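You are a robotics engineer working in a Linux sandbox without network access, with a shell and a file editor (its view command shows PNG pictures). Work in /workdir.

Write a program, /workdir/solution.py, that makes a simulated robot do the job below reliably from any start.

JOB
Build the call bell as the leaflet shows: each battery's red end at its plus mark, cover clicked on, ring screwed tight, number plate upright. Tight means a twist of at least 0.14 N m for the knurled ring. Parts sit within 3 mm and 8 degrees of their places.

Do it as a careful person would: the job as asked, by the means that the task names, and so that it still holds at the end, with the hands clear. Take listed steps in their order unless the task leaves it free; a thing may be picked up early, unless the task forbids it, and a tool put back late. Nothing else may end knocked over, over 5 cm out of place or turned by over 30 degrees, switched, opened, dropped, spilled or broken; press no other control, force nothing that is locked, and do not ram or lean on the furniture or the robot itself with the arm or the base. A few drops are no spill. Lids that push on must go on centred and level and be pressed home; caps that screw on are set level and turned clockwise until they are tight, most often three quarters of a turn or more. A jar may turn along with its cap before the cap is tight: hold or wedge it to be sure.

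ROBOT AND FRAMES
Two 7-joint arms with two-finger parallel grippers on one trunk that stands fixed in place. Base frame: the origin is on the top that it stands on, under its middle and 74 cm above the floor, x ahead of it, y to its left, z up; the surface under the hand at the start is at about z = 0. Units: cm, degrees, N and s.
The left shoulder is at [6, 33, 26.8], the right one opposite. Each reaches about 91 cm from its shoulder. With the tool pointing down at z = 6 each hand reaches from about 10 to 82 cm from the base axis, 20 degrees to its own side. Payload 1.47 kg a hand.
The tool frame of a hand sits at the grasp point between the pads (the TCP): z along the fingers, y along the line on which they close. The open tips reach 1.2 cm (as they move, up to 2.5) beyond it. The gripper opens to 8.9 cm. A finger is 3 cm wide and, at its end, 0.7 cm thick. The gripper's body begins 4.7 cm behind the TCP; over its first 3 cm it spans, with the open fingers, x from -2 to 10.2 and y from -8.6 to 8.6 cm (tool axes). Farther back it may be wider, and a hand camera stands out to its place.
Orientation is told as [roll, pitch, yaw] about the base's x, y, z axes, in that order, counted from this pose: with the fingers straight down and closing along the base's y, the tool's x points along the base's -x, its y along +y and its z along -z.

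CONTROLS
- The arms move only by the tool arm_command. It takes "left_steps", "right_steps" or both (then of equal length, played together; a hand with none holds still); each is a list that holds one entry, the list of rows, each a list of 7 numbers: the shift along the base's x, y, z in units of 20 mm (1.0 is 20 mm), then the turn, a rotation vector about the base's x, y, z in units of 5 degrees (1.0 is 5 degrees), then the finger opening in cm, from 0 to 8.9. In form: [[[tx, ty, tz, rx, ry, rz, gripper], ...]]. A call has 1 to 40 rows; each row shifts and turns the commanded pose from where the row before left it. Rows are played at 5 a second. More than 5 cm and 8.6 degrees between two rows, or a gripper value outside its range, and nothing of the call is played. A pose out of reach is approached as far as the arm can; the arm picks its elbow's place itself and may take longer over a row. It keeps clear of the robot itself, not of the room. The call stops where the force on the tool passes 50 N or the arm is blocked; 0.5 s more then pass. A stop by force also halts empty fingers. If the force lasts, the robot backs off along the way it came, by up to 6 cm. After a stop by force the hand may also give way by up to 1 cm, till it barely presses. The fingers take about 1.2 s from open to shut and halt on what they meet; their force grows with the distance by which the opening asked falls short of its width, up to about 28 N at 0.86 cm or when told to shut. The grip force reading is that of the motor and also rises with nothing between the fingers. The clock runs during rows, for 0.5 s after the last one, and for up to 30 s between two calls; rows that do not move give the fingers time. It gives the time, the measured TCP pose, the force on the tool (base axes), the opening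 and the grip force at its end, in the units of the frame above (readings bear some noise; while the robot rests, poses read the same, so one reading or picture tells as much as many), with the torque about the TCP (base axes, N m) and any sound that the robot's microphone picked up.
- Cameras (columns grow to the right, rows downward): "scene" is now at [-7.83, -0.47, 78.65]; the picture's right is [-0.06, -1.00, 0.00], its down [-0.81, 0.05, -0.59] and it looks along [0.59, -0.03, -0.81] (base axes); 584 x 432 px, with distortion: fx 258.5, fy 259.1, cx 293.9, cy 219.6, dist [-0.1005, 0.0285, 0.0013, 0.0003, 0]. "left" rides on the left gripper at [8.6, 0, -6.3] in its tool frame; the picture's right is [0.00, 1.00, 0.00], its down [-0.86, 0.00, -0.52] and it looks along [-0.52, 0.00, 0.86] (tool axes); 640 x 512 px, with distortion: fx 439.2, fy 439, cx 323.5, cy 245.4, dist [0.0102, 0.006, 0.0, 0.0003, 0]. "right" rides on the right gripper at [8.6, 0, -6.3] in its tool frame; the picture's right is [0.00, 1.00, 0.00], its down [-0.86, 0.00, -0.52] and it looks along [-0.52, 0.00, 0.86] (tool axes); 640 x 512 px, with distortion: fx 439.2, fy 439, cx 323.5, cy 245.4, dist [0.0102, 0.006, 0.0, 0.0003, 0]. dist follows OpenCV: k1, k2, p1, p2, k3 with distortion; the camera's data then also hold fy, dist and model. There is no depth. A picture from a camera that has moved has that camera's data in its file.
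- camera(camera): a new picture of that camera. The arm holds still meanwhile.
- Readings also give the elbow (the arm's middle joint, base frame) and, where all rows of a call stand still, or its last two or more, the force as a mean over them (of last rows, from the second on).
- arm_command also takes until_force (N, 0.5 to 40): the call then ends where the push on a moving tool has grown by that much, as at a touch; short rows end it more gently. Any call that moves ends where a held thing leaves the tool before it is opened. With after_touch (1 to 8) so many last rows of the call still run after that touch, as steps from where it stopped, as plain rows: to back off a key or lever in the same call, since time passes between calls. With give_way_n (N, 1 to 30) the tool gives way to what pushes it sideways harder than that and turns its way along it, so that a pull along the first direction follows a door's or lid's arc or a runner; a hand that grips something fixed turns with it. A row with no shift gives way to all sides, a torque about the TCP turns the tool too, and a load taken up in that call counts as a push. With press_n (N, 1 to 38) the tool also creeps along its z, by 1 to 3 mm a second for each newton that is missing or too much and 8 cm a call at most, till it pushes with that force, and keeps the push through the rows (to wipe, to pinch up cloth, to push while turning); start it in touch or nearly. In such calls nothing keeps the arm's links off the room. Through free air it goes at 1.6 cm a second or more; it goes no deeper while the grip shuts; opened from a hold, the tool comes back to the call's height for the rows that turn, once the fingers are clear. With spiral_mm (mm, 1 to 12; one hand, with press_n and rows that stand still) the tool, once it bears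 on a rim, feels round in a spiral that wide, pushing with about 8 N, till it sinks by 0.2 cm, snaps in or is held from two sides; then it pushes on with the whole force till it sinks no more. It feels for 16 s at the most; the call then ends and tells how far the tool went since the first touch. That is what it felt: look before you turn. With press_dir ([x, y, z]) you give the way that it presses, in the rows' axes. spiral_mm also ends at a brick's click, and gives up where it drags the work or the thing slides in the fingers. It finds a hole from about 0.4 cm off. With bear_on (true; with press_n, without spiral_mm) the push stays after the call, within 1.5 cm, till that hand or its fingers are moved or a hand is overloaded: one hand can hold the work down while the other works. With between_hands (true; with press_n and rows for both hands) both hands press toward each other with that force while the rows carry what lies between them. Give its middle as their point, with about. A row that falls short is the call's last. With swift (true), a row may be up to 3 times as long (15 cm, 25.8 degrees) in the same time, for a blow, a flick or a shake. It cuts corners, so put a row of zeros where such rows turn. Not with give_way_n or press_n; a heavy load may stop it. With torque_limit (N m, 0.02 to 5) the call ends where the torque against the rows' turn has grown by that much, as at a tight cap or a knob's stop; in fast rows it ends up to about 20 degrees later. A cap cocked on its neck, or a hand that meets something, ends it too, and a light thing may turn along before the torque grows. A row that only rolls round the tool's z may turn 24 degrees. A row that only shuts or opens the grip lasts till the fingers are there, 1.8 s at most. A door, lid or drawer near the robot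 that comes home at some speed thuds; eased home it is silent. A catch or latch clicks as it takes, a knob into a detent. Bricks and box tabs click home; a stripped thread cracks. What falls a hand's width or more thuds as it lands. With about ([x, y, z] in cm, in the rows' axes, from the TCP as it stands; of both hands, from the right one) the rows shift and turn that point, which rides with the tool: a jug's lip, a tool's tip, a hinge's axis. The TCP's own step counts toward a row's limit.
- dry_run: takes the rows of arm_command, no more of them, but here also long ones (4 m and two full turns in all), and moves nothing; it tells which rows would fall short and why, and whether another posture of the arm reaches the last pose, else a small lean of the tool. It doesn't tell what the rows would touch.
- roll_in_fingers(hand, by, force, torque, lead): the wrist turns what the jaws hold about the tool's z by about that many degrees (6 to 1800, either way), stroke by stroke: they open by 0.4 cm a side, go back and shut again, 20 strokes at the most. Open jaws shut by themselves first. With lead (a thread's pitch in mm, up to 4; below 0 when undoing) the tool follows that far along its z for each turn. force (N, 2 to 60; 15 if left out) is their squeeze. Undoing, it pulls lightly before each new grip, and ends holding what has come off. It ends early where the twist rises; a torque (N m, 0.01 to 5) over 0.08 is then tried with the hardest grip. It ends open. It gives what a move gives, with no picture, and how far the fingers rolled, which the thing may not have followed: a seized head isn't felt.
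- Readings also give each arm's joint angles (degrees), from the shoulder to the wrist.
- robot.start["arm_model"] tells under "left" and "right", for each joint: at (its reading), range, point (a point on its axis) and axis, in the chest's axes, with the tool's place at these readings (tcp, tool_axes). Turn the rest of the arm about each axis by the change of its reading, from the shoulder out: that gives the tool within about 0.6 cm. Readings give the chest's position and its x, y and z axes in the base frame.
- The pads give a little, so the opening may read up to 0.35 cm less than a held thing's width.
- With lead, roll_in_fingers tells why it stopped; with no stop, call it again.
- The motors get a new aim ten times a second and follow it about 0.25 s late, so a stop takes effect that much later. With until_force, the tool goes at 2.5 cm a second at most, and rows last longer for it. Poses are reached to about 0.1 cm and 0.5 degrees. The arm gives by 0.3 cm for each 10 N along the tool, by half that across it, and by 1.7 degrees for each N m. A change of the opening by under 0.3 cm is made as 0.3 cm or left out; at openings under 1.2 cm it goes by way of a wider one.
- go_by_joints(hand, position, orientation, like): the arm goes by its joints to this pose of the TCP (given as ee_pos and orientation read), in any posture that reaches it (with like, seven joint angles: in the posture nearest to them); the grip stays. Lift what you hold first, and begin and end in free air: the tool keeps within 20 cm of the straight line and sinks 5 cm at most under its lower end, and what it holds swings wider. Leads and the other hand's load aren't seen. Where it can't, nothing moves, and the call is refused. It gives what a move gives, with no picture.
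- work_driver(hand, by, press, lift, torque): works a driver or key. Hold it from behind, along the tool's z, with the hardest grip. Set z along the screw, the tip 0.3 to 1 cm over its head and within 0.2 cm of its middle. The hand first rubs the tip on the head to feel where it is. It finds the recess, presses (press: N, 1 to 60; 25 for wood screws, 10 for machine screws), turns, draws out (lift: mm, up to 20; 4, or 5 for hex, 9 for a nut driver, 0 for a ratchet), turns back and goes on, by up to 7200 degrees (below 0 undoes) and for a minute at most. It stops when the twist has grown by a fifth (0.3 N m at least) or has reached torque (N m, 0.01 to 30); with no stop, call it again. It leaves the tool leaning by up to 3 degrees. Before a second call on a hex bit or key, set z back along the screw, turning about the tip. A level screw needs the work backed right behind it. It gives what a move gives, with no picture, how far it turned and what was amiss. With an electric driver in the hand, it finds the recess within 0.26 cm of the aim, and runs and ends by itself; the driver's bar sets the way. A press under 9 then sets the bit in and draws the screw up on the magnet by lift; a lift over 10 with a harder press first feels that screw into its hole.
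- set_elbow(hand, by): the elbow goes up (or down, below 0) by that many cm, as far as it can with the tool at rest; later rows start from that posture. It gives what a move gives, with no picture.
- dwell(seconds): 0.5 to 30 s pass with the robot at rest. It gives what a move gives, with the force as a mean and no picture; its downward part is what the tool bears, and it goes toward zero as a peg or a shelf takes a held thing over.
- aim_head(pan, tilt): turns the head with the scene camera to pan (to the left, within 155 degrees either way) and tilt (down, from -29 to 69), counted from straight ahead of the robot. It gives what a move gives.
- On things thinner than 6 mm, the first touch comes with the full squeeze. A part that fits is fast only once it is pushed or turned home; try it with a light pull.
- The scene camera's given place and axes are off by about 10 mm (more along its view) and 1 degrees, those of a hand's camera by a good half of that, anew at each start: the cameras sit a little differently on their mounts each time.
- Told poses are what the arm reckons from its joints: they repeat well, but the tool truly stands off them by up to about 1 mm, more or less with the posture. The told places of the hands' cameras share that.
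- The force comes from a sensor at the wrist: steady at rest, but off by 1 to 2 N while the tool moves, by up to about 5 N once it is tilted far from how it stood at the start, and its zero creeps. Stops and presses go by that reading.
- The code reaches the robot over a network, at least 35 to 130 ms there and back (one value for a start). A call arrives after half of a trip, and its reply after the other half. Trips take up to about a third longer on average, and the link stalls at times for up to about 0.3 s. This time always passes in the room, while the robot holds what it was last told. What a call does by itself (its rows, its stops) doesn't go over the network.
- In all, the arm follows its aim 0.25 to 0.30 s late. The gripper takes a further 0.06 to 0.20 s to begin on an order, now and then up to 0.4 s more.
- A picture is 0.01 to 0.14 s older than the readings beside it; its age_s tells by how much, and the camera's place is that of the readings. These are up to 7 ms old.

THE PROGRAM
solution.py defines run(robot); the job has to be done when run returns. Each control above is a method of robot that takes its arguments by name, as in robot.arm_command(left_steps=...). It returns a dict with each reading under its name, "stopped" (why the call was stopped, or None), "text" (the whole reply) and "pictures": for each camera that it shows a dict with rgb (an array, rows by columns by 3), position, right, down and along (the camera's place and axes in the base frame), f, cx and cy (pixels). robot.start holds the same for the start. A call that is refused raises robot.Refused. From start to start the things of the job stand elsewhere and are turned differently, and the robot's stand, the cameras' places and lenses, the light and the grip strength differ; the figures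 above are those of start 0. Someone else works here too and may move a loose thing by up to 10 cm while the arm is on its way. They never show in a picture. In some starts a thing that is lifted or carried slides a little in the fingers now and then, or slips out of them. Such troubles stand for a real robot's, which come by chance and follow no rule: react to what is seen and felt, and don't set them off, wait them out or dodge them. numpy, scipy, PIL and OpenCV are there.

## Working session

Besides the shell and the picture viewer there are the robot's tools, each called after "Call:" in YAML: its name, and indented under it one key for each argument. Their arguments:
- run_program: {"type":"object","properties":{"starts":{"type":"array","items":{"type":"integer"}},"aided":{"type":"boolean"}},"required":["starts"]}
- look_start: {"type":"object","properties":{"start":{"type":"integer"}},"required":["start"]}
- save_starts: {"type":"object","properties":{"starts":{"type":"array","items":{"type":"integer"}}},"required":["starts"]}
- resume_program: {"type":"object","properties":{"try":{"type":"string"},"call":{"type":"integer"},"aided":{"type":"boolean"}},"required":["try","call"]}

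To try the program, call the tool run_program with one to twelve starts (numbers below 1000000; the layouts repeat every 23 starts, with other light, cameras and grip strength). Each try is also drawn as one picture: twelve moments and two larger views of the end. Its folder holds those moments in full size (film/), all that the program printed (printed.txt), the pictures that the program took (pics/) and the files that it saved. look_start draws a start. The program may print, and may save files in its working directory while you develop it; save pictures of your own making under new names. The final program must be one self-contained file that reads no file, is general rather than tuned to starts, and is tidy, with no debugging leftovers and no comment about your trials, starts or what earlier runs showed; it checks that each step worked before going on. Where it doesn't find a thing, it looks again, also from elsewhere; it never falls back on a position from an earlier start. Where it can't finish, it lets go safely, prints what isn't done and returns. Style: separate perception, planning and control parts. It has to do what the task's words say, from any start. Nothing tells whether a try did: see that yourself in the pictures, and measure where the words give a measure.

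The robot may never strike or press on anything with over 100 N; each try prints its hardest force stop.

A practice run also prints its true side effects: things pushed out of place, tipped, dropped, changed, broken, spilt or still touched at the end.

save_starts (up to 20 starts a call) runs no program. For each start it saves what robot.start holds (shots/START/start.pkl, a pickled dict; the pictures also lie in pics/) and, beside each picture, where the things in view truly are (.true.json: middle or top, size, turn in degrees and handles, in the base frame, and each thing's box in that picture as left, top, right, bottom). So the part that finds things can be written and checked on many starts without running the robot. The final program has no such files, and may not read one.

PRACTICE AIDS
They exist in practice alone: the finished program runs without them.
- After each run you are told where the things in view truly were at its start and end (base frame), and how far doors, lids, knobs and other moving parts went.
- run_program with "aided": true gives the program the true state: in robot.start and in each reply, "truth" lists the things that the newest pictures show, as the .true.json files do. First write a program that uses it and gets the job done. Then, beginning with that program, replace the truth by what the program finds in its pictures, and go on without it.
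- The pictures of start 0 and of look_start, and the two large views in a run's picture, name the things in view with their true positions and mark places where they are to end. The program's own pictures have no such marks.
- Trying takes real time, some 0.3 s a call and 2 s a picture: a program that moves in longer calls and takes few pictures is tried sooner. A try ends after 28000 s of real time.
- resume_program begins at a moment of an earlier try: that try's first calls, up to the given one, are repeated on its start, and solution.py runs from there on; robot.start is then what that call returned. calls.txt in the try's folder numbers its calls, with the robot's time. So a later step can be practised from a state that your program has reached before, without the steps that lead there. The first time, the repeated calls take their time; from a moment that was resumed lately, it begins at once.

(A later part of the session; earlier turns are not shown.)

```bash
cd /workdir && cat src/c1_views.py src/c2_search.py
```

```text
# ======================================================================================
# Perception: pictures, and models fitted to their edges
# ======================================================================================

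def told_pose(picture):
    axes = np.transpose([picture["right"], picture["down"], picture["along"]])
    return pose(picture["position"], Rotation.from_matrix(axes).as_matrix())


class Camera:
    """What has been learned about a camera: how it truly sits, and how it shows the table's colour."""

    def __init__(self, mount=None):
        self.mount = mount
        self.error = np.eye(4)
        self.calibrated = False
        self.table = None
        self.first_views = []


class View:
    """One picture, with the gripper's place at that moment if the camera rides on one."""

    def __init__(self, camera, picture, opening=None, robot_bodies=()):
        self.camera, self.opening, self.robot_bodies = camera, opening, list(robot_bodies)
        self.told = told_pose(picture)
        self.tool = None if camera.mount is None else self.told @ inverse(camera.mount)
        self.focal = np.array([picture["f"], picture.get("fy", picture["f"])], float)
        self.centre = np.array([picture["cx"], picture["cy"]], float)
        self.lens = np.array(picture.get("dist", np.zeros(5)), float)
        self.rgb = cv2.GaussianBlur(np.asarray(picture["rgb"], np.float32)[..., :3], (0, 0), 0.8)
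        self.size = np.array(self.rgb.shape[1::-1])
        self.cache = {}

    @property
    def frame(self):
        return self.told @ self.camera.error

    @property
    def eye(self):
        return self.frame[:3, 3]

    def project(self, points):
        back = inverse(self.frame)
        x, y, z = back[:3, :3] @ np.reshape(points, (-1, 3)).T + back[:3, 3:]
        x, y = x / np.maximum(z, 0.5), y / np.maximum(z, 0.5)
        k1, k2, p1, p2, k3 = self.lens
        r = np.minimum(x * x + y * y, 2.5)
        gain = 1 + r * (k1 + r * (k2 + r * k3)) + 2 * np.clip(p1 * y + p2 * x, -0.01, 0.01)
        pixels = np.stack([(x * gain + p2 * r) * self.focal[0], (y * gain + p1 * r) * self.focal[1]], -1) + self.centre
        return pixels.reshape(*np.shape(points)[:-1], 2)

    def rays(self, pixels):
        matrix = np.c_[np.diag([*self.focal, 1])[:, :2], [*self.centre, 1]]
        flat = cv2.undistortPoints(np.array(pixels, float).reshape(-1, 1, 2), matrix, self.lens)[:, 0]
        return unit(np.c_[flat, np.ones(len(flat))] @ self.frame[:3, :3].T)

    def on_level(self, pixels, height):
        """Where the rays through the pixels meet the level plane at that height."""
        rays = self.rays(pixels)
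        return self.eye + rays * ((height - self.eye[2]) / np.minimum(rays[:, 2:], -0.05))

    def indices(self, pixels):
        return tuple(np.clip(pixels[..., k] + 0.5, 0, self.size[k] - 1).astype(int) for k in (1, 0))

    def read(self, image, pixels):
        """The values of an image at the nearest pixels."""
        return image[self.indices(pixels)]

    def shows(self, points, things=()):
        """Which points lie in the picture, and are hidden neither by the fingers nor by the things."""
        pixels = self.project(points)
        shown = ((pixels > 4) & (pixels < self.size - 5)).all(1)
        if self.tool is not None:
            back = inverse(self.tool)
            eye, local = apply(back, self.eye), apply(back, points)
            for box in finger_boxes(self.opening) + link_boxes(self.opening):
                shown &= ~box.hides(eye, local, 0.15 if self.camera.calibrated else 1.3)
        nearer = points + 0.3 * unit(self.eye - points)
        for thing in things:
            if shown.any() and thing.may_hide(self.eye, points[shown]):
                shown &= ~thing.hides(self.eye, nearer, 1.0 if thing.kind == "leaflet" else 0.05)
        return shown


def outline(thing, view, others, spacing=7.0):
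    """Points on the thing's edges that the view shows, in the thing's frame, and the edges' normals in the picture."""
    if thing.imprint is not None:
        shown = view.shows(apply(thing.frame, thing.imprint[0]), others)
        return thing.imprint[0][shown], thing.imprint[1][shown]
    step = spacing * np.linalg.norm(thing.middle - view.eye) / view.focal[0]
    eye = apply(inverse(thing.frame), view.eye)
    lines = [line for solid in thing.shape.solids + thing.shape.marks for line in solid.edges(eye, step)]
    points, directions = (np.concatenate(column) for column in zip(*lines))
    placed = apply(thing.frame, points)
    along = view.project(apply(thing.frame, points + 0.01 * directions)) - view.project(placed)
    shown = view.shows(placed, others) & ~thing.hides(view.eye, placed, -0.04)
    shown &= np.linalg.norm(along, axis=1) > 0.0025 * spacing / step
    if thing.shape.soft:
        across = 0.06 * unit(np.cross(points - eye, directions))
        beside = [thing.hides(view.eye, apply(thing.frame, 2 * (points + side * across) - eye), 0) for side in (-1, 1)]
        shown &= ~(beside[0] & beside[1])
    return points[shown], (unit(along) @ [[0, 1], [-1, 0]])[shown]


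def nearest_edges(view, pixels, normals, reach):
    """The strongest edge within reach along each normal, and whether there is one."""
    steps = np.arange(-reach - 1.5, reach + 1.6, 0.5)
    where = (pixels[:, None] + steps[:, None] * normals[:, None]).astype(np.float32)
    sideways = (normals @ [[0, 1], [-1, 0]]).astype(np.float32)[:, None]
    profile = sum(cv2.remap(view.rgb, where + k * sideways, None, cv2.INTER_LINEAR) for k in (-1.5, 0, 1.5)) / 3
    slope = np.linalg.norm(profile[:, 4:] - profile[:, :-4], axis=2)
    left, middle, right = slope[:, :-2], slope[:, 1:-1], slope[:, 2:]
    peaks = middle * (middle >= left) * (middle > right)
    best = (np.sqrt(peaks) * np.exp(-0.5 * (steps[3:-3] / reach) ** 2)).argmax(1)
    a, b, c = (values[np.arange(len(best)), best] for values in (left, peaks, right))
    offset = steps[3:-3][best] + 0.5 * np.clip(0.5 * (c - a) / np.maximum(2 * b - a - c, 1e-6), -1, 1)
    return pixels + offset[:, None] * normals, b > 3.0 + 0.02 * profile.mean((1, 2))


def fit_edges(thing, views, others, spread, reaches=(3, 2, 1.5), axes=None, spacing=7.0):
    """Moves the thing till the model's edges lie on the pictures'.

    spread is how far the thing may go in each of its six freedoms (along the base's axes or the given ones).
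    Returns the share of edge points that agree with each view.
    """
    start, pivot = thing.frame, pose(thing.middle, axes)

    def place(values):
        thing.frame = pivot @ nudge(values * spread) @ inverse(pivot) @ start

    def misses(values):
        place(values)
        return [((view.project(apply(thing.frame, points)) - edges) * normals).sum(1)
                for view, points, normals, edges, _ in matches]

    values = np.zeros(6)
    for reach in reaches:
        matches = []
        for view in views:
            points, normals = outline(thing, view, others, spacing)
            if len(points):
                edges, found = nearest_edges(view, view.project(apply(thing.frame, points)), normals, reach)
                matches.append((view, points[found], normals[found], edges[found], len(points)))
        if sum(len(match[1]) for match in matches) < 12:
            thing.frame = start
            return np.zeros(len(views))
        for _ in range(4):
            miss = np.concatenate(misses(values))
            rates = np.transpose([np.concatenate(misses(values + step)) - miss for step in 0.01 * np.eye(6)]) / 0.01
            weighted = rates.T / (1 + (miss / (0.3 * reach)) ** 2)
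            values = values - np.linalg.solve(weighted @ rates + np.eye(6), weighted @ miss + values)
        place(values)
    shares = {match[0]: (np.abs(miss) < 1.0).sum() / match[4] for match, miss in zip(matches, misses(values))}
    return np.array([shares.get(view, 0.0) for view in views])


# ======================================================================================
# Perception: searching the pictures for things
# ======================================================================================

def ramp(values, zero, one):
    return np.clip((values - zero) / (one - zero), 0, 1)


def tones(view):
    """Lightness, redness and blueness of each pixel, on a log scale on which the table is zero."""
    logs = np.log((view.rgb * (120 / view.camera.table).astype(np.float32) + 6) / 126)
    return 0.6 * logs[..., 0] + 0.4 * logs[..., 1], logs[..., 0] - logs[..., 1], logs[..., 2] - logs[..., 1]


def likeness(view, colour):
    """How much each pixel looks like that colour, from 0 to 1."""
    if colour not in view.cache:
        light, red, blue = tones(view)
        pale, ruddy = blue - red, red + 0.45 * blue
        view.cache[colour] = {
            "red": lambda: ramp(ruddy, 0.2, 0.4) * np.maximum(ramp(red + 0.8 * light, 0.2, 0.4), ramp(red, 0.78, 0.95)),
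            "cloth": lambda: ramp(ruddy, 0.35, 0.5) * ramp(light, -1.5, -1.2) * ramp(red, 1.0, 0.85),
            "green": lambda: ramp(red, -0.05, -0.18) * ramp(blue, 0.03, -0.08) * ramp(light, 0.55, 0.35),
            "brass": lambda: np.maximum(ramp(blue, -0.28, -0.45) * ramp(red, -0.25, -0.1) * ramp(ruddy, 0.25, 0.1),
                                        ramp(light, 0.4, 0.55) * ramp(pale, 0.1, -0.1)),
            "dark": lambda: ramp(light, -0.25, -0.7) * ramp(ruddy, 0.45, 0.3) * ramp(blue, -0.55, -0.35),
            "white": lambda: ramp(pale, 0.04, 0.12) * ramp(light, -0.4, -0.1),
            "grey": lambda: ramp(pale, 0.02, 0.14) * ramp(light, 0.1, -0.1) * ramp(light, -1.1, -0.8) * ramp(ruddy, 0.1, 0.04),
            "print": lambda: ramp(pale, 0.04, 0.11) * ramp(light, -1.0, -0.6) * ramp(ruddy, 0.1, 0.04),
            "cream": lambda: ramp(pale, -0.24, -0.12) * ramp(light, -0.8, -0.4) * ramp(ruddy, 0.15, 0.08),
            "wood": lambda: ramp(pale, -0.12, -0.24) * ramp(blue, -0.55, -0.38) * ramp(ruddy, 0.25, 0.12) * ramp(red, 0, 0.08),
        }[colour]().astype(np.float16)
    return view.cache[colour]


def edge_pixels(view):
    """Which pixels lie on an edge, and for each pixel the direction of the normal."""
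    lifted = 16 * np.sqrt(view.rgb + 10)
    dx, dy = cv2.Sobel(lifted, cv2.CV_32F, 1, 0), cv2.Sobel(lifted, cv2.CV_32F, 0, 1)
    xx, xy, yy = (dx * dx).sum(2), (dx * dy).sum(2), (dy * dy).sum(2)
    strength, direction = np.sqrt(xx + yy), 0.5 * np.arctan2(2 * xy, xx - yy)
    low = max(14.0, 2.8 * float(np.median(strength)))
    slopes = [(4 * strength * wave(direction)).astype(np.int16) for wave in (np.cos, np.sin)]
    return cv2.Canny(*slopes, 4 * low, 7 * low, L2gradient=True) > 0, direction


def edge_distances(view):
    """For eight directions of the normal, each pixel's distance from the nearest edge that runs so."""
    if "edges" not in view.cache:
        edges, direction = edge_pixels(view)
        view.cache["edges"] = np.stack([
            np.minimum(cv2.distanceTransform(np.uint8(~(edges & (np.cos(2 * direction - k * np.pi / 4) > 0.7))), cv2.DIST_L2, 3), 60)
            for k in range(8)]).astype(np.float16)
    return view.cache["edges"]


def open_pixels(view, things):
    """The part of the picture that shows neither the robot nor one of the things."""
    mask = np.zeros(view.rgb.shape[:2], np.uint8)
    mask[2:-2, 2:-2] = 1
    bodies = [apply(thing.frame, solid.corners()) for thing in things if "board" not in thing.kind
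              for solid in thing.shape.solids] + view.robot_bodies
    if view.tool is not None:
        swell = 0.1 if view.camera.calibrated else 1.0
        bodies += [apply(view.tool, box.corners(swell)) for box in finger_boxes(view.opening) + link_boxes(view.opening)]
    for corners in bodies:
        ahead = apply(inverse(view.frame), corners)[:, 2] > 0.6
        if ahead.any():
            cv2.fillConvexPoly(mask, cv2.convexHull(np.int32(np.rint(view.project(corners[ahead])))), 0)
    return mask


def scatter(frame, pivot, values):
    """Copies of a pose, each shifted and turned about the pivot by a row of values."""
    turns = Rotation.from_rotvec(values[:, 3:], degrees=True).as_matrix()
    frames = np.tile(frame, (len(values), 1, 1))
    frames[:, :3, :3] = turns @ frame[:3, :3]
    frames[:, :3, 3] = pivot + turns @ (frame[:3, 3] - pivot) + values[:, :3]
    return frames


class Search:
    """Looks for a thing in some views, leaving out the other things' pixels and what lies behind its supports."""

    def __init__(self, thing, views, others, supports=()):
        self.thing, self.shape, self.views, self.supports = thing, thing.shape, views, supports
        self.masks = [open_pixels(view, others) for view in views]
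        self.random = np.random.default_rng(0)

    def colour_score(self, frames):
        """For each pose, how well the colours are there where the thing would have them."""
        score = 1.0
        for colour, points in self.shape.paint.items():
            hits, seen = 0.0, 0.15
            for view, mask in zip(self.views, self.masks):
                pixels = view.project(apply(frames, points))
                visible = view.read(mask, pixels)
                hits = hits + (visible * view.read(likeness(view, colour), pixels)).mean(1, dtype=float)
                seen = seen + visible.mean(1)
            score = score * (hits / seen) ** (1 / len(self.shape.paint))
        return score

    def edge_score(self, frames, outlines, slack):
        """For each pose, the share of its outlines that lies within about slack cm of an edge."""
        hits, seen = 0.0, 0.15
        for view, mask, (points, normals) in zip(self.views, self.masks, outlines):
            if len(points):
                pixels = view.project(apply(frames, points))
                bins = np.rint(np.arctan2(normals[:, 1], normals[:, 0]) * 8 / np.pi).astype(int) % 8
                tolerance = max(1.5, slack * view.focal[0] / np.linalg.norm(frames[0, :3, 3] - view.eye))
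                gaps = edge_distances(view)[(bins, *view.indices(pixels))].astype(np.float32)
                visible = view.read(mask, pixels)
                hits = hits + (visible / (1 + (gaps / tolerance) ** 2)).mean(1)
                seen = seen + visible.mean(1)
        return hits / seen

    def outlines(self, thing):
        result = []
        for view in self.views:
            size = thing.shape.reach * view.focal[0] / np.linalg.norm(thing.middle - view.eye)
            result.append(outline(thing, view, self.supports, np.clip(size / 7, 3, 22)))
        return result

    def score(self, thing):
        frames = thing.frame[None]
        return float(np.sqrt(self.colour_score(frames) * self.edge_score(frames, self.outlines(thing), 0.05))[0])

    def refine(self, frame, spread, rounds=12, count=160, axes=np.eye(3)):
        """The best pose near the given one, by drawing poses ever closer around the best ones."""
        thing = self.thing.at(frame)
        root = np.kron(np.eye(2), axes) * spread
        covariance = root @ root.T
        for index in range(rounds):
            if index % 3 == 0:
                outlines = self.outlines(thing)
            values = self.random.normal(size=(count, 6)) @ np.linalg.cholesky(covariance + 1e-8 * np.eye(6)).T
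            frames = scatter(thing.frame, thing.middle, values)
            slack = 0.32 * np.sqrt(np.trace(covariance[:3, :3]))
            best = values[np.argsort(self.colour_score(frames) + 1.5 * self.edge_score(frames, outlines, slack))[-count // 9:]]
            thing.frame = scatter(thing.frame, thing.middle, best.mean(0)[None])[0]
            covariance = 0.35 * covariance + 0.65 * best.T @ best / len(best)
        return thing

    def guesses(self, rests, allowed, count):
        """Likely poses, each one of the resting poses shifted and turned on the table, that lie well apart."""
        colour, points = list(self.shape.paint.items())[-1]
        frames = []
        for view, mask in zip(self.views, self.masks):
            rows, columns = np.nonzero((likeness(view, colour) > 0.5) & (mask > 0))
            if len(rows):
                chosen = self.random.integers(len(rows), size=2500)
                values = np.c_[np.zeros((2500, 5)), self.random.uniform(0, 360, 2500)]
                tries = scatter(np.eye(4), np.zeros(3), values) @ np.array(rests)[self.random.integers(len(rests), size=2500)]
                anchors = apply(tries, points[self.random.integers(len(points), size=2500)][:, None])[:, 0]
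                tries[:, :2, 3] += (view.on_level(np.c_[columns, rows][chosen], anchors[:, 2:]) - anchors)[:, :2]
                frames.append(tries[allowed(tries[:, :3, 3])])
        frames = np.concatenate(frames) if frames else np.zeros((0, 4, 4))
        scores = self.colour_score(frames) if len(frames) else np.zeros(0)
        result = []
        while len(result) < count and len(frames) and scores.max() > 0.25:
            result.append(frames[scores.argmax()])
            apart = np.linalg.norm(frames[:, :3, 3] - result[-1][:3, 3], axis=1) > 0.6 * self.shape.reach
            frames, scores = frames[apart], scores[apart]
        return result

    def find(self, rests, allowed, count=4):
        """Where the views may show the thing, best first."""
        size = 0.12 * self.shape.reach + 0.3
        found = []
        for guess in self.guesses(rests, allowed, count):
            for yaw in self.shape.mistakes:
                start = turned_about(apply(guess, self.shape.middle), yaw * UP, guess)
                thing = self.refine(start, (size, size, 0, 0, 0, 14), 9, 110)
                thing.score = self.score(thing)
                found.append(thing)
        return sorted(found, key=lambda thing: -thing.score)
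```

```bash
cd /workdir && cat src/c3_scene.py
```

```text
# ======================================================================================
# Perception: what stands where
# ======================================================================================

LEVELS = (0.0, 1.0)
CONVINCING = 0.55
ON_TABLE = (0.3, 0.3, 0.01, 0.03, 0.03, 2)


def table_colour(views):
    """The commonest colour of the top in front of the robot."""
    spots = grid(np.arange(12.0, 80), np.arange(-30.0, 35), [0])
    samples = []
    for view in views:
        pixels = view.project(spots)
        samples.append(view.read(view.rgb, pixels[view.read(open_pixels(view, ()), pixels) > 0]) + 1)
    samples = np.concatenate(samples)
    samples = samples[samples.sum(1) > 0.6 * np.median(samples.sum(1))]
    hues = np.log(samples[:, [0, 2]] / samples[:, 1:2])
    near = cKDTree(hues).query_ball_point(hues[::10], 0.05)
    return np.median(samples[max(near, key=len)], axis=0)


def within_reach(places):
    return (places[:, 0] > -30) & (np.linalg.norm(places[:, :2], axis=1) < 105) & (np.abs(places[:, 1]) < 68)


def search_for(thing, views, others, allowed=within_reach, levels=LEVELS):
    """The convincing finds of a thing that stands on the table or, if it is a part, at one of the levels; best first."""
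    rests = [shift(z=level) for level in (levels if thing.kind in PARTS else [0.0])]
    found = []
    for find in Search(thing, views, others).find(rests, allowed):
        if find.score > CONVINCING - 0.15 * (thing.kind == "leaflet") and all(
                np.linalg.norm(find.middle - other.middle) > 0.55 * thing.shape.reach for other in found):
            found.append(find)
    return found


def find_boards(views, others):
    """The two boards: of all that look like one, the best two that do not overlap."""
    pairs = [(a, b) for a in search_for(Thing("battery board"), views, others) + [None]
             for b in search_for(Thing("parts board"), views, others) + [None]
             if a is None or b is None or np.linalg.norm(a.middle - b.middle) > 14]
    boards = [board for board in max(pairs, key=lambda pair: sum(b.score for b in pair if b)) if board]
    for board in boards:
        fit_edges(board, views, others, ON_TABLE)
    return boards


def face_cradles(board, views, others):
    """Turns the battery board so that its posts are on the side where the views show them."""
    feet = np.array([stud.frame[:3, 3] for stud in board.shape.studs])
    sides = [board.frame, board.frame @ turn(z=180)]
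    contrasts = []
    for frame in sides:
        values = [0.0]
        for view in views:
            patches = apply(frame, feet[:, None] + spread_over(0.45, 0.55, [-0.2], 7))
            shown = view.shows(patches.reshape(-1, 3), others).reshape(patches.shape[:2]).all(1)
            greys = np.log(view.read(view.rgb, view.project(patches[shown])).sum(-1) + 20)
            values += list(greys.std(1))
        contrasts.append(np.median(values))
    board.frame = sides[int(np.argmax(contrasts))]


def find_plate(board, views, others):
    """The plate in its stand, at either side of the parts board; the board is turned to match."""
    search = Search(Thing("plate"), views, others)
    tries = []
    for side in (board.frame, board.frame @ turn(z=180)):
        plate = search.refine(side @ STAND, (0.25, 0.25, 0, 1, 1, 1.5), 6)
        plate.score = search.score(plate)
        tries.append((plate, side))
    plate, board.frame = max(tries, key=lambda pair: pair[0].score)
    return plate if plate.score > 0.45 else None


def find_cloth(views, things):
    """Points that fill the room which the red cloth may take up, or None."""
    step = 1.25
    xs, ys = np.arange(0, 115, step), np.arange(-60, 75, step)
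    points = grid(xs, ys, np.arange(0.6, 13.5, step))
    votes, vetoes = np.zeros(len(points), bool), np.zeros(len(points), bool)
    for view in views:
        mask = cv2.morphologyEx(np.uint8(likeness(view, "cloth") > 0.5), cv2.MORPH_CLOSE, np.ones((11, 11)))
        pixels = view.project(points)
        shown = view.read(open_pixels(view, things), pixels) > 0
        votes |= shown & (view.read(mask, pixels) > 0)
        vetoes |= shown & (view.read(mask, pixels) == 0)
    filled = (votes & ~vetoes).reshape(len(xs), len(ys), -1)
    _, labels, stats, _ = cv2.connectedComponentsWithStats(np.uint8(filled[..., :2].any(2)))
    ground = (labels > 0) & (stats[labels, cv2.CC_STAT_AREA] * step ** 2 > 50)
    heights = 1.5 + 1.7 * step * distance_transform_edt(ground)
    filled &= ground[..., None] & (points[:, 2].reshape(filled.shape) < heights[..., None])
    return cKDTree(points[filled.ravel()]) if filled.any() else None


def find_plus_marks(foot, views):
    """For each battery bay, the way along the foot's y (1 or -1) to its red plus mark; None if that is not clear."""
    cross = np.r_[spread_over(0.4, 0, [1.7]), spread_over(0, 0.4, [1.7])]
    ways = []
    for bay in BAYS:
        redness = []
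        for way in (-1, 1):
            points = apply(foot.frame, cross + (bay, HOLDER[1] + 1.63 * way, 0))
            colours = np.concatenate([view.read(view.rgb, view.project(points[view.shows(points, [foot])])) for view in views])
            redness.append(np.median(colours[:, 0] - colours[:, 1]) if len(colours) else np.nan)
        if not abs(redness[1] - redness[0]) > 8:
            return None
        ways.append(1 if redness[1] > redness[0] else -1)
    return ways


def calibrate(camera, views):
    """Learns from a hand camera's first views how it shows the table and, by the wide open fingers, how it truly sits."""
    views = camera.first_views = camera.first_views + views
    camera.table = table_colour(views)
    if len(views) < 3:
        return
    blend, tool = copy.copy(views[0]), views[0].tool
    blend.rgb, blend.tool, blend.robot_bodies, blend.cache = np.mean([view.rgb for view in views], 0), None, [], {}
    search, fits = Search(Thing("fingers"), [blend], ()), []
    for scale in (0.5, 0.8, 1.0, 1.2):
        fit = search.refine(tool, scale * np.array((0.8, 0.8, 0.8, 1, 1, 1)), 18, 300)
        fits.append((fit_edges(fit, [blend], (), (1, 1, 1, 2, 2, 2), (8, 4, 2, 1.5), spacing=2.0)[0], fit))
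    share, fit = max(fits, key=lambda pair: pair[0])
    if share > 0.7:
        camera.error, camera.calibrated = inverse(blend.told) @ tool @ inverse(fit.frame) @ blend.frame, True
    print("calibrate", np.array([f[0] for f in fits]), np.r_[difference(camera.error, np.eye(4))].round(4).tolist())  # DEV


def straightened(thing):
    """The pose of a thing; one that is round about its x is rolled so that its z points up."""
    if thing.shape.axis != 0:
        return thing.frame
    along = thing.frame[:3, 0]
    side = unit(np.cross(UP, along))
    return pose(thing.middle, np.c_[along, side, np.cross(along, side)]) @ pose(-thing.shape.middle)


def levelled(thing, levels):
    """The thing's pose if it lies flat at one of the levels, or None if it clearly does not."""
    frame = straightened(thing)
    tilt = angle_between(frame[:3, 2], UP)
    frame = turned_about(thing.middle, unit(np.cross(frame[:3, 2], UP)) * tilt, frame)
    sink = min((level - frame[2, 3] for level in levels), key=abs, default=np.inf)
    return shift(z=sink) @ frame if tilt < (15 if thing.shape.soft else 7) and abs(sink) < 0.45 else None


def pin_down(thing, views, others, seats=()):
    """Fits a part in all its freedoms to close views, starting from its pose; returns its score in each view.

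    A pose that is level, on the table, a board or one of the seats, is preferred if it fits about as well.
    """
    supports = [other for other in others if other.kind == "foot" and other.distance(thing.middle) < 3.5]
    apart = [other for other in others if other not in supports]
    search = Search(thing, views, apart, supports)
    spread = np.array((0.5, 0.3, 0.4, 3, 8, 4) if thing.kind == "plate" else (0.5, 0.5, 0.5, 14, 14, 8))
    fits = []
    for scale in (1.0, 1.0, 1.3, 0.3):
        fit = search.refine(thing.frame, scale * spread, 15, axes=thing.frame[:3, :3])
        fits.append((fit_edges(fit, views, others, (0.3, 0.3, 0.3, 4, 4, 4)).mean(), fit))
    share, best = max(fits, key=lambda pair: pair[0])
    levels = [seat[2, 3] for seat in seats if np.linalg.norm((seat - best.frame)[:2, 3]) < 0.5]
    on_foot = levels or any(foot.distance(best.frame[:3, 3]) < 0.3 for foot in supports)
    frame = levelled(best, levels if on_foot else LEVELS)
    if frame is not None:
        flat = thing.at(frame)
        flat_share = fit_edges(flat, views, others, (0.3, 0.3, 0.04, 0.05, 0.05, 3), (4, 3, 2, 1.5)).mean()
        print("   level %.2f %.2f tilt %.1f" % (flat_share, share, angle_between(best.frame[:3, 2], UP)))  # DEV
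        if flat_share > share - 0.12:
            best = flat
        elif -0.15 < flat.middle[2] - best.middle[2] < (0.15 if on_foot else np.inf):
            best = thing.at(frame)
    thing.frame = shift(z=max(0.0, -apply(best.frame, thing.shape.corners)[:, 2].min())) @ straightened(best)
    return np.array([Search(thing, [view], apart, supports).score(best) for view in views])


def take_imprint(part, view, others, doubt):
    """Fits a held part whose place along the pads is in doubt, and notes every edge that it shows between them."""
    axes, part.imprint = view.tool[:3, :3], None
    level = np.c_[unit(np.cross(axes[:, 1], UP)), axes[:, 1], UP]
    if doubt > 0.3:
        part.frame = Search(part, [view], ()).refine(part.frame, (doubt, 0.02, 0.02, 0, 0.3, 0), 15, axes=level).frame
    share = fit_edges(part, [view], others, (0.12, 0.05, 0.004, 0.1, 0.4, 0.3), (6, 4, 2, 1.5), level)[0]
    edges, direction = edge_pixels(view)
    pixels, normals = np.argwhere(edges)[:, ::-1], np.c_[np.cos(direction[edges]), np.sin(direction[edges])]
    inside = part.hides(view.eye, view.eye + 30 * view.rays(pixels), 0.06)
    points, turned = outline(part, view, (), 2.0)
    covered = ~view.shows(apply(part.frame, points), others)
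    points, turned = points[covered], turned[covered]
    if inside.any():
        pixels, normals = pixels[inside][::1 + inside.sum() // 500], normals[inside][::1 + inside.sum() // 500]
        pixels, found = nearest_edges(view, pixels, normals, 1.5)
        track = view.eye + np.arange(4, 18, 0.05)[:, None] * view.rays(pixels)[:, None]
        spots = track[np.arange(len(track)), np.maximum(part.distance(track), 0).argmin(1)]
        found &= view.shows(spots, others)
        points, turned = np.r_[points, apply(inverse(part.frame), spots[found])], np.r_[turned, normals[found]]
    part.imprint = points, turned
    print("   imprint", part.kind, "%.2f" % share, len(points), (np.abs(turned[:, 1]) > 0.5).sum())  # DEV


def imprint_match(part, view):
    """The share of the imprint's crosswise edges, which any slide between the pads would move, that the view shows."""
    points, normals = outline(part, view, ())
    crosswise = np.abs(normals[:, 1]) > 0.5
    if not crosswise.any():
        return 0.0
    pixels = view.project(apply(part.frame, points[crosswise]))
    edges, found = nearest_edges(view, pixels, normals[crosswise], 2)
    return float((found & (np.linalg.norm(edges - pixels, axis=1) < 1.2)).mean())


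def fit_load(part, view):
    """Follows a part where it has clearly moved between the pads; tells whether it has slid or swung by much."""
    axes, steady = view.tool[:3, :3], imprint_match(part, view)
    fits = [(max(steady + 0.2, 0.55), part)]
    for scale in (0.2, 0.5, 1.0, 1.5) if steady < 0.65 else ():
        slid = Search(part, [view], ()).refine(part.frame, scale * np.array((0.5, 0.02, 0.5, 0.3, 10, 0.3)), 15, axes=axes)
        fit_edges(slid, [view], (), (0.2, 0.03, 0.2, 0.2, 3, 0.2), axes=axes)
        offset, spin = difference(slid.frame, part.frame)
        fits.append((imprint_match(slid, view) - 0.08 * np.linalg.norm(offset) - 0.005 * np.linalg.norm(spin), slid))
    match, best = max(fits, key=lambda pair: pair[0])
    offset, spin = (axes.T @ change for change in difference(best.frame, part.frame))
    print("   load", part.kind, "steady %.2f" % steady, np.array([f[0] for f in fits]), "change", offset, spin)  # DEV
    part.frame = best.frame
    return np.hypot(offset[0], offset[2]) > 0.2 or abs(spin[1]) > 3


def follow_foot(foot, view, others):
    """Corrects the foot's pose by one close view; tells whether the view shows it about where it was."""
    fits = []
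    for start in (foot.frame, Search(foot, [view], others).refine(foot.frame, (0.4, 0.4, 0, 0, 0, 2), 9).frame):
        fit = foot.at(start)
        fits.append((fit_edges(fit, [view], others, (0.2, 0.2, 0.02, 0.08, 0.08, 1), (6, 4, 2, 1.5))[0] + 0.05 * (not fits), fit))
    share, fit = max(fits, key=lambda pair: pair[0])
    print("   foot", np.array([f[0] for f in fits]), "change", np.r_[difference(fit.frame, foot.frame)])  # DEV
    if share > 0.4:
        foot.frame = standing(*fit.frame[:2, 3], 0, yaw_of(fit.frame))
    return share > 0.4
```

```bash
cd /workdir && cat src/d_planning.py
```

```text
# ======================================================================================
# Planning: grips and seats
# ======================================================================================

DOWN = turn(x=180)
PICK_LIFT, PICK_BACK = 2.8, 3.2
LEANS = {0: 0, 12: 0.7, -12: 1.2, 24: 1.6, -24: 2.6, 35: 2.8, 46: 4.0, 55: 5.5}
CORNER_LEANS = {25: 0, 34: 0.8, 17: 1, 44: 2, -25: 1.5, -17: 2, 0: 4}
STEEP_LEANS = {-34: 4, 55: 5.5, 64: 7}


def holds(headings, leans, slides=(0.0,), skews=(0,), extra=0.0):
    """Ways to take hold: the hand's heading, lean, slide along the part and skew, and how awkward that is."""
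    return [(heading, lean, slide, skew, cost + 2 * abs(slide) + abs(skew) / 5 + extra)
            for heading in headings for lean, cost in leans.items() for slide in slides for skew in skews]


class Handling:
    """How a kind of part is held and put in.

    tips is the height of the fingertips above its bottom, entry the height above its seat at which it may
    first touch, enough the one at which it may be let go, push the most force with which the fingers put it in.
    The odd ways to take hold are for when none of the others will do.
    """

    def __init__(self, tips, entry, enough, push, ways, odd_ways=()):
        self.tips, self.entry, self.enough, self.push, self.ways, self.odd_ways = tips, entry, enough, push, ways, odd_ways


ALL_ROUND = range(0, 360, 15)
HANDLING = {
    "battery": Handling(0.14, 1.0, 0.75, 18, holds((0, 180), CORNER_LEANS, (0, -0.5, 0.5, -1.1, 1.1, -1.7, 1.7))
                        + holds((90, 270), LEANS, extra=2.0) + holds((90, 270), {0: 0}, (-1, 1), extra=2.0)
                        + holds((0, 180), {34: 1, 44: 2, -25: 2}, (0, -1.1, 1.1), (-22, 22)),
                        holds((0, 180), CORNER_LEANS | STEEP_LEANS, (0, -1.1, 1.1, -1.7, 1.7), (0, -12, 12, -24, 24))
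                        + holds((90, 270), LEANS, (-0.4, 0.4), extra=2.0)),
    "cover": Handling(0.6, 1.7, 0.9, 18, holds((0, 90, 180, 270), LEANS, (0, -1, 1)),
                      holds((0, 90, 180, 270), LEANS | STEEP_LEANS, (0, -1.8, 1.8), (0, -12, 12))),
    "module": Handling(0.8, 0.6, 0.35, 12, holds(ALL_ROUND, LEANS)),
    "button": Handling(0.45, 0.4, 0.3, 6, holds(ALL_ROUND, LEANS)),
    "ring": Handling(0.75, 2.6, 0.35, 9, holds(ALL_ROUND, LEANS)),
    "plate": Handling(3.6, 1.0, 0.35, 16, holds((0, 180), LEANS)),
}


def hand_pose(position, heading, pitch=0.0):
    """Fingers down with the camera towards heading; pitch leans the fingers to the camera's side."""
    return standing(*position, heading) @ turn(y=-pitch) @ DOWN


def fingertip_pose(pitch, opening, past):
    """The tool pose whose lowest fingertip corners are at height zero, so far past the z axis."""
    side = 1 if pitch >= 0 else -1
    return hand_pose((-side * past, 0, 0), 0, pitch) @ shift(side * PAD_HALF, 0, -tip_depth(opening))


class Grip:
    """A way to hold a part: grasp is the tool's pose in the part's frame, hold the part's in the tool's afterwards.

    They differ by the skew, which the fingers take out as they close. The fingers come down wide and let go loose.
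    A battery that is held by its ends does not go into its bay.
    """

    def __init__(self, part, heading=0, pitch=0, slide=0.0, skew=0, cost=0.0):
        tips = HANDLING[part.kind].tips
        gripped = np.concatenate([solid.corners() for solid in part.shape.solids if solid.corners()[:, 2].max() > tips])
        self.width = round(2 * np.abs(gripped @ turn(z=heading)[:3, 1]).max() + 0.06, 1)
        self.wide = self.width + (0.9 if part.kind == "battery" else 1.4) + abs(skew) / 20
        self.loose = max(self.width + 0.55, 1.9)
        self.by_ends = part.kind == "battery" and heading % 180 == 90
        past = min(PAD_HALF * np.cos(np.radians(pitch)), 0.22 / np.tan(np.radians(max(abs(pitch), 1))))
        spot, hand = turn(z=heading) @ shift(slide, 0, tips), fingertip_pose(pitch, self.width, past)
        self.grasp, self.hold, self.cost = spot @ turn(z=skew) @ hand, inverse(spot @ hand), cost


def alike(part, frame):
    """All the poses in which a part looks as it does in the given one."""
    yaws = range(0, 360, 15) if part.shape.axis == 2 else (0, 180) if part.kind == "cover" else (0,)
    return [frame @ turn(z=yaw) for yaw in yaws]


def seats(plus_ways):
    """Where the parts belong on the foot; the ring's seat is the start of its thread."""
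    return {"battery": [standing(bay, HOLDER[1], 1.7, 90 * way) for bay, way in zip(BAYS, plus_ways)],
            "cover": [shift(*HOLDER, FLOOR)], "module": [shift(*COLLAR, FLOOR)], "button": [shift(*COLLAR, 3.0)],
            "ring": [shift(*COLLAR, 1.9)], "plate": [shift(*SLOT, FLOOR)]}


def misfit(part, frame):
    """How far a part is from a pose: sideways, in height, and in degrees."""
    offset = part.middle - part.at(frame).middle
    axis = part.shape.axis
    if axis is not None:
        angle = angle_between(part.frame[:3, axis], frame[:3, axis])
    else:
        angle = min(np.linalg.norm(difference(part.frame, each)[1]) for each in alike(part, frame))
    return np.linalg.norm(offset[:2]), offset[2], angle


# ======================================================================================
# Planning: postures and ways
# ======================================================================================

Pick = namedtuple("Pick", "cost arm grip joints")
REST = np.array([-60.0, -8, 0, 97, 0, 90, 0])
SWAY = np.array([1, 1, 1, 1, 0.6, 0.6, 0.3])
BERTH = 6.5


def by_cost(picks):
    return sorted((pick for pick in picks if pick.cost < np.inf), key=lambda pick: pick.cost)


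def effort(joints, start):
    """About how many seconds the way from start to each posture takes, with a charge on odd postures."""
    return np.abs(joints - start).max(-1) / 55 + np.abs(joints[..., 2]) / 40 + np.abs(joints[..., 4]) / 70


class Planner:
    """Finds postures and ways that keep clear of all that is known."""

    def __init__(self, world, arms):
        self.world, self.arms = world, arms

    def gaps(self, points, skip=()):
        """The distance from each point to the table or the nearest thing on it."""
        gaps = points[..., 2].copy()
        for thing in self.world.besides(*skip):
            margin = 1.0 if thing.kind == "leaflet" else 0.0
            near = np.linalg.norm(points - thing.middle, axis=-1) - thing.shape.reach - margin < np.minimum(gaps, 12)
            gaps[near] = np.minimum(gaps[near], thing.distance(points[near]) - margin)
        if self.world.cloth is not None:
            low = gaps > points[..., 2] - 20
            gaps[low] = np.minimum(gaps[low], self.world.cloth.query(points[low], distance_upper_bound=12)[0])
        return gaps

    def robot_gaps(self, arm, points):
        """The distance from each point to the mast or the arm's own column."""
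        return np.min([solid.distance(points) for solid in MAST + arm.chain.column], axis=0)

    def berth_gaps(self, arm, points):
        """How far each point lies outside the wide berth that the robot keeps around the other arm at its rest."""
        other = next(each for each in self.arms if each is not arm)
        centres, radii = other.chain.all_spheres(tuple(other.rest))
        return (cdist(points.reshape(-1, 3), centres) - radii - BERTH).min(1).reshape(points.shape[:-1])

    def room(self, arm, joints, points, skip):
        """The room left in each posture around the arm and these points, which ride with its tool."""
        hand = apply(arm.chain.forward(joints)[0], points)
        centres, radii = arm.chain.spheres(joints)
        upper_arm = np.linalg.norm(hand[:, ::4, None] - centres[:, None, :2], axis=-1) - radii[:2]
        own = np.min([self.robot_gaps(arm, hand).min(1) - 1.0, upper_arm.min((1, 2)),
                      (self.robot_gaps(arm, centres[:, 3:]) - radii[3:]).min(1) + 1.0,
                      self.berth_gaps(arm, hand[:, ::4]).min(1), (self.berth_gaps(arm, centres) - radii).min(1)], axis=0)
        if arm.refused:
            own = np.minimum(own, 0.1 * (cdist(joints * SWAY, np.array(arm.refused) * SWAY).min(1) - 8))
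        around_hand = np.minimum(self.gaps(hand, skip), hand[..., 2] - self.world.unseen).min(1)
        return np.min([around_hand, (self.gaps(centres, skip) - radii).min(1), 6 * own], axis=0)

    def travel_room(self, arm, joints):
        """The room left in each posture around the arm as it is, with its load."""
        points = list(gripper_points(round(arm.opening, 1)))
        if arm.load is not None:
            points.append(apply(arm.hold, arm.load.shape.skin[::2]))
        return self.room(arm, joints, np.concatenate(points), [arm.load])

    def detours(self, arm, ends):
        """Postures by which a way may lead: drawn back from either end, and high ones with either end's wrist."""
        postures = []
        for joints in ends:
            tool = arm.chain.forward(joints)[0][0]
            ways = (UP, -tool[:3, 2], unit(UP + unit((45, 0, 0) - tool[:3, 3] * (1, 1, 0))))
            tools = [pose(length * way) @ tool for way in ways for length in (4, 9, 17, 27)]
            found, reached = arm.chain.solve(np.array(tools), joints)
            postures += list(found[reached & (np.abs(found[:, 6] - joints[6]) < 90)])
            for first, second, fourth in grid((ends[0][0], ends[1][0], 0), (-25, 5), (85, 120)):
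                postures.append([first, second, joints[2] / 2, fourth, *joints[4:]])
        return postures

    def route(self, arm, goal):
        """Postures that lead to the goal, by a roomy way if there is one; else by a narrow one, or None."""
        if any(np.linalg.norm((goal - joints) * SWAY) < 8 for joints in arm.refused):
            return None
        return self.shortest_way(arm, goal, 3.5, 0.2) or self.shortest_way(arm, goal, 1.0, 0.05)

    def shortest_way(self, arm, goal, margin, widening):
        """The stops of the shortest way that keeps the margin, except where it widens from its ends; or None."""
        ends = np.array([arm.joints, goal])
        end_places, end_rooms = arm.chain.forward(ends)[0][:, :3, 3], self.travel_room(arm, ends)

        def clear(postures):
            away = np.linalg.norm(arm.chain.forward(postures)[0][:, None, :3, 3] - end_places, axis=2)
            return self.travel_room(arm, postures) >= np.minimum(margin, (end_rooms - 0.3 + widening * away).min(1))

        @lru_cache(None)
        def open_leg(a, b):
            path = np.linspace(stops[a], stops[b], int(np.abs(stops[b] - stops[a]).max() / 3) + 3)
            return clear(path[::4]).all() and clear(path).all()

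        stops = ends
        if open_leg(0, 1):
            return self.in_short_legs(arm, ends)
        detours = np.array(self.detours(arm, ends) + arm.trail[-12:])
        stops = np.r_[ends, detours[clear(detours)]]
        lengths = cdist(stops * SWAY, stops * SWAY) + 20
        for _ in range(150):
            before, path = dijkstra(lengths, indices=0, return_predecessors=True)[1], [1]
            if before[1] < 0:
                break
            while path[0]:
                path.insert(0, int(before[path[0]]))
            blocked = next((leg for leg in zip(path, path[1:]) if not open_leg(*leg)), None)
            if blocked is None:
                return self.in_short_legs(arm, stops[path])
            lengths[blocked] = lengths[blocked[::-1]] = np.inf
        return None

    def in_short_legs(self, arm, stops):
        """The stops after the first, with more between them wherever the tool would swing wide."""
        result = []
        for a, b in zip(stops, stops[1:]):
            places = arm.chain.forward(np.linspace(a, b, 9))[0][:, :3, 3]
            swing = np.linalg.norm(places - np.linspace(places[0], places[-1], 9), axis=1).max()
            sink = places[[0, -1], 2].min() - places[:, 2].min()
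            result += self.in_short_legs(arm, [a, (a + b) / 2, b]) if swing > 15 or sink > 3.5 else [b]
        return result

    def viewpoints(self, arm, target, distances, earlier=(), tilts=(0, 16, 31, 44)):
        """Postures from which the hand camera sees the target, best first; near ones and new sights are preferred."""
        aim = unit(np.array([0, -0.08 if arm.load is None else -0.3, 1.0]))
        tools = []
        for heading, tilt, distance in grid(np.arange(0, 360, 15), tilts, distances):
            tool = hand_pose((0, 0, 0), heading, 31 - tilt)
            camera = tool @ CAMERA_MOUNT
            tools.append(pose(target - distance * camera[:3, :3] @ aim - camera[:3, 3]) @ tool)
        joints, reached = arm.chain.postures(np.array(tools))
        joints, cameras = joints[reached], np.array(tools)[reached] @ CAMERA_MOUNT
        if not len(joints):
            return []
        sights = target - cameras[:, :3, 3]
        lengths = np.linalg.norm(sights, axis=1)
        cost = effort(joints, arm.joints) + 0.4 * lengths
        for eye in earlier:
            cost += 0.2 * np.maximum(0, 42 - angle_between(sights, target - eye))
        rays = cameras[:, None, :3, 3] + np.linspace(0, 1 - 5 / lengths, 14).T[..., None] * sights[:, None]
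        cost += 20 * (self.gaps(rays, [arm.load]).min(1) < 1.0)
        clear = self.travel_room(arm, joints) > 2.5
        return list(joints[clear][np.argsort(cost[clear])])

    def approaches(self, arm, tools, lift, openings, skip, back=0.0, slack=0.0):
        """For each tool pose, the posture that stands off it by lift and back, and its cost.

        The cost is infinite where there is no room, though the fingers may lack as much as slack.
        """
        tools = np.array(tools)
        low, reached = arm.chain.postures(tools)
        high, also = arm.chain.solve(pose(lift) @ tools @ shift(z=-back), low)
        usable = reached & also & (np.abs(high - low).max(1) < 60)
        costs = np.full(len(tools), np.inf)
        if usable.any():
            tools, low = tools[usable], low[usable]
            fingers, body = gripper_points(max(openings))
            fingers = np.concatenate([fingers] + [fingertip_points(opening) for opening in openings])
            fingers = apply(tools, fingers)
            near = np.minimum(self.gaps(fingers, skip).min(1), self.robot_gaps(arm, fingers[:, ::7]).min(1) - 0.6)
            far = np.minimum(self.room(arm, low, body, skip), self.room(arm, high[usable], body, skip))
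            cost = 0.25 * effort(high[usable], arm.joints) + 4 * np.abs(tools[:, 2, 1]) + 1.5 * (np.abs(low[:, 4]) > 90)
            cost += np.maximum(0, 65 - low[:, 3]) / 15 + np.maximum(0, np.abs(low[:, 6]) - 150) / 15
            cost += 5 * np.maximum(0, 0.4 - near) + 0.6 * np.maximum(0, 3 - far)
            cost += sum(3.0 * (np.linalg.norm((high[usable] - joints) * SWAY, axis=1) < 6) for joints in arm.shunned)
            costs[usable] = np.where((near > 0.03 - slack) & (far > 0.5 - slack), cost, np.inf)
        return high, costs

    def placing(self, arm, part, grip, goals, as_held=False):
        """The cheapest of the goals for a part in that grip: its cost, the goal and the posture above it.

        With as_held, the part counts as it truly sits in the hand, and may be let go a little above the goal.
        """
        hold, slack = (arm.hold, 0.2) if as_held else (grip.hold, 0.0)
        tools, lift = shift(z=slack) @ np.array(goals) @ inverse(hold), (HANDLING[part.kind].entry + 2.5) * UP
        postures, costs = self.approaches(arm, tools, lift, (grip.width, grip.loose), [part], slack=slack)
        best = int(np.argmin(costs))
        return costs[best], goals[best], postures[best]

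    def pickings(self, arm, part, ways):
        """Those of the ways in which the arm can take a part, best first."""
        grips, picks = [Grip(part, *way) for way in ways], []
        for openings in {(grip.width, grip.wide) for grip in grips}:
            group = [grip for grip in grips if (grip.width, grip.wide) == openings]
            tools = [part.frame @ grip.grasp for grip in group]
            postures, costs = self.approaches(arm, tools, PICK_LIFT * part.frame[:3, 2], openings, [part], PICK_BACK)
            picks += [Pick(cost + grip.cost, arm, grip, joints) for cost, grip, joints in zip(costs, group, postures)]
        return by_cost(picks)

    def transfers(self, arms, part, goals, asides):
        """The picks after which a part can go to one of the goals, or at least aside, best first.

        The first of the arms is preferred.
        """
        plans = []
        for ways in (HANDLING[part.kind].ways, HANDLING[part.kind].odd_ways):
            for pick in by_cost(pick._replace(cost=pick.cost + 2.0 * (arm is not arms[0]))
                                for arm in arms for pick in self.pickings(arm, part, ways))[:50]:
                if len(plans) > 3 and pick.cost + 0.5 > plans[3].cost:
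                    break
                cost = np.inf if pick.grip.by_ends else self.placing(pick.arm, part, pick.grip, goals)[0]
                if cost > 6 and asides:
                    cost = min(cost, 6 + self.placing(pick.arm, part, pick.grip, asides)[0])
                plans = by_cost(plans + [pick._replace(cost=pick.cost + cost)])
            if plans and plans[0].cost < 12:
                break
        return plans

    def free_places(self, part, foot):
        """Poses in which a part can lie on the bare table near the foot, with room around it."""
        spots = foot.middle * (1, 1, 0) + grid(np.arange(-27, 28, 3), np.arange(-27, 28, 3), [0])
        spots = spots[(spots[:, 0] > 12) & (spots[:, 0] < 70) & (np.abs(spots[:, 1]) < 32)]
        gaps = np.min([thing.distance(spots + UP) for thing in self.world.besides(part)], axis=0)
        if self.world.cloth is not None:
            gaps = np.minimum(gaps, self.world.cloth.query(spots)[0])
        gaps = np.min([gaps] + [self.robot_gaps(arm, spots + 10 * UP) - 8 for arm in self.arms], axis=0)
        ranks = np.linalg.norm(spots - foot.middle, axis=1) + 4 * np.maximum(0, 8 - gaps)
        spots = spots[gaps > part.shape.reach + 1][np.argsort(ranks[gaps > part.shape.reach + 1])[:6]]
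        return [standing(*spot, yaw_of(foot.frame) + yaw) for spot in spots for yaw in range(0, 360, 45)]

    def presses(self, arm, point, skip):
        """Tool poses that put the shut fingertips on a point, each with the posture above it, best first."""
        options = [(heading, pitch) for heading in range(0, 360, 15) for pitch in (0, 15, 30)]
        tools = [standing(*point, heading) @ fingertip_pose(pitch, 0.0, 0.0 if pitch else PAD_HALF) for heading, pitch in options]
        postures, costs = self.approaches(arm, shift(z=0.3) @ np.array(tools), 3 * UP, (0.0,), skip)
        costs += np.array(options)[:, 1] / 5
        return [(tools[k], postures[k]) for k in np.argsort(costs) if costs[k] < np.inf]

    def stroke(self, arm, ring, grip, opening):
        """The longest clockwise turn that the arm can give the ring: its angle, first tool pose and the posture above."""
        tools = [ring.frame @ turn(z=-heading) @ inverse(grip.hold) for heading in range(0, 360, 15)]
        postures, costs = self.approaches(arm, tools, 4 * UP, (grip.width, opening), [ring])
        smooth = (np.abs(np.roll(postures, -1, 0) - postures).max(1) < 40) & (costs < np.inf) & (np.roll(costs, -1) < np.inf)
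        lengths = [int(np.argmin(np.r_[np.roll(smooth, -k)[:14], False])) for k in range(24)]
        first = max(range(24), key=lambda k: lengths[k] - 0.1 * min(np.roll(costs, -k)[:lengths[k] + 1].max(), 9))
        return 15 * lengths[first], tools[first], postures[first]
```

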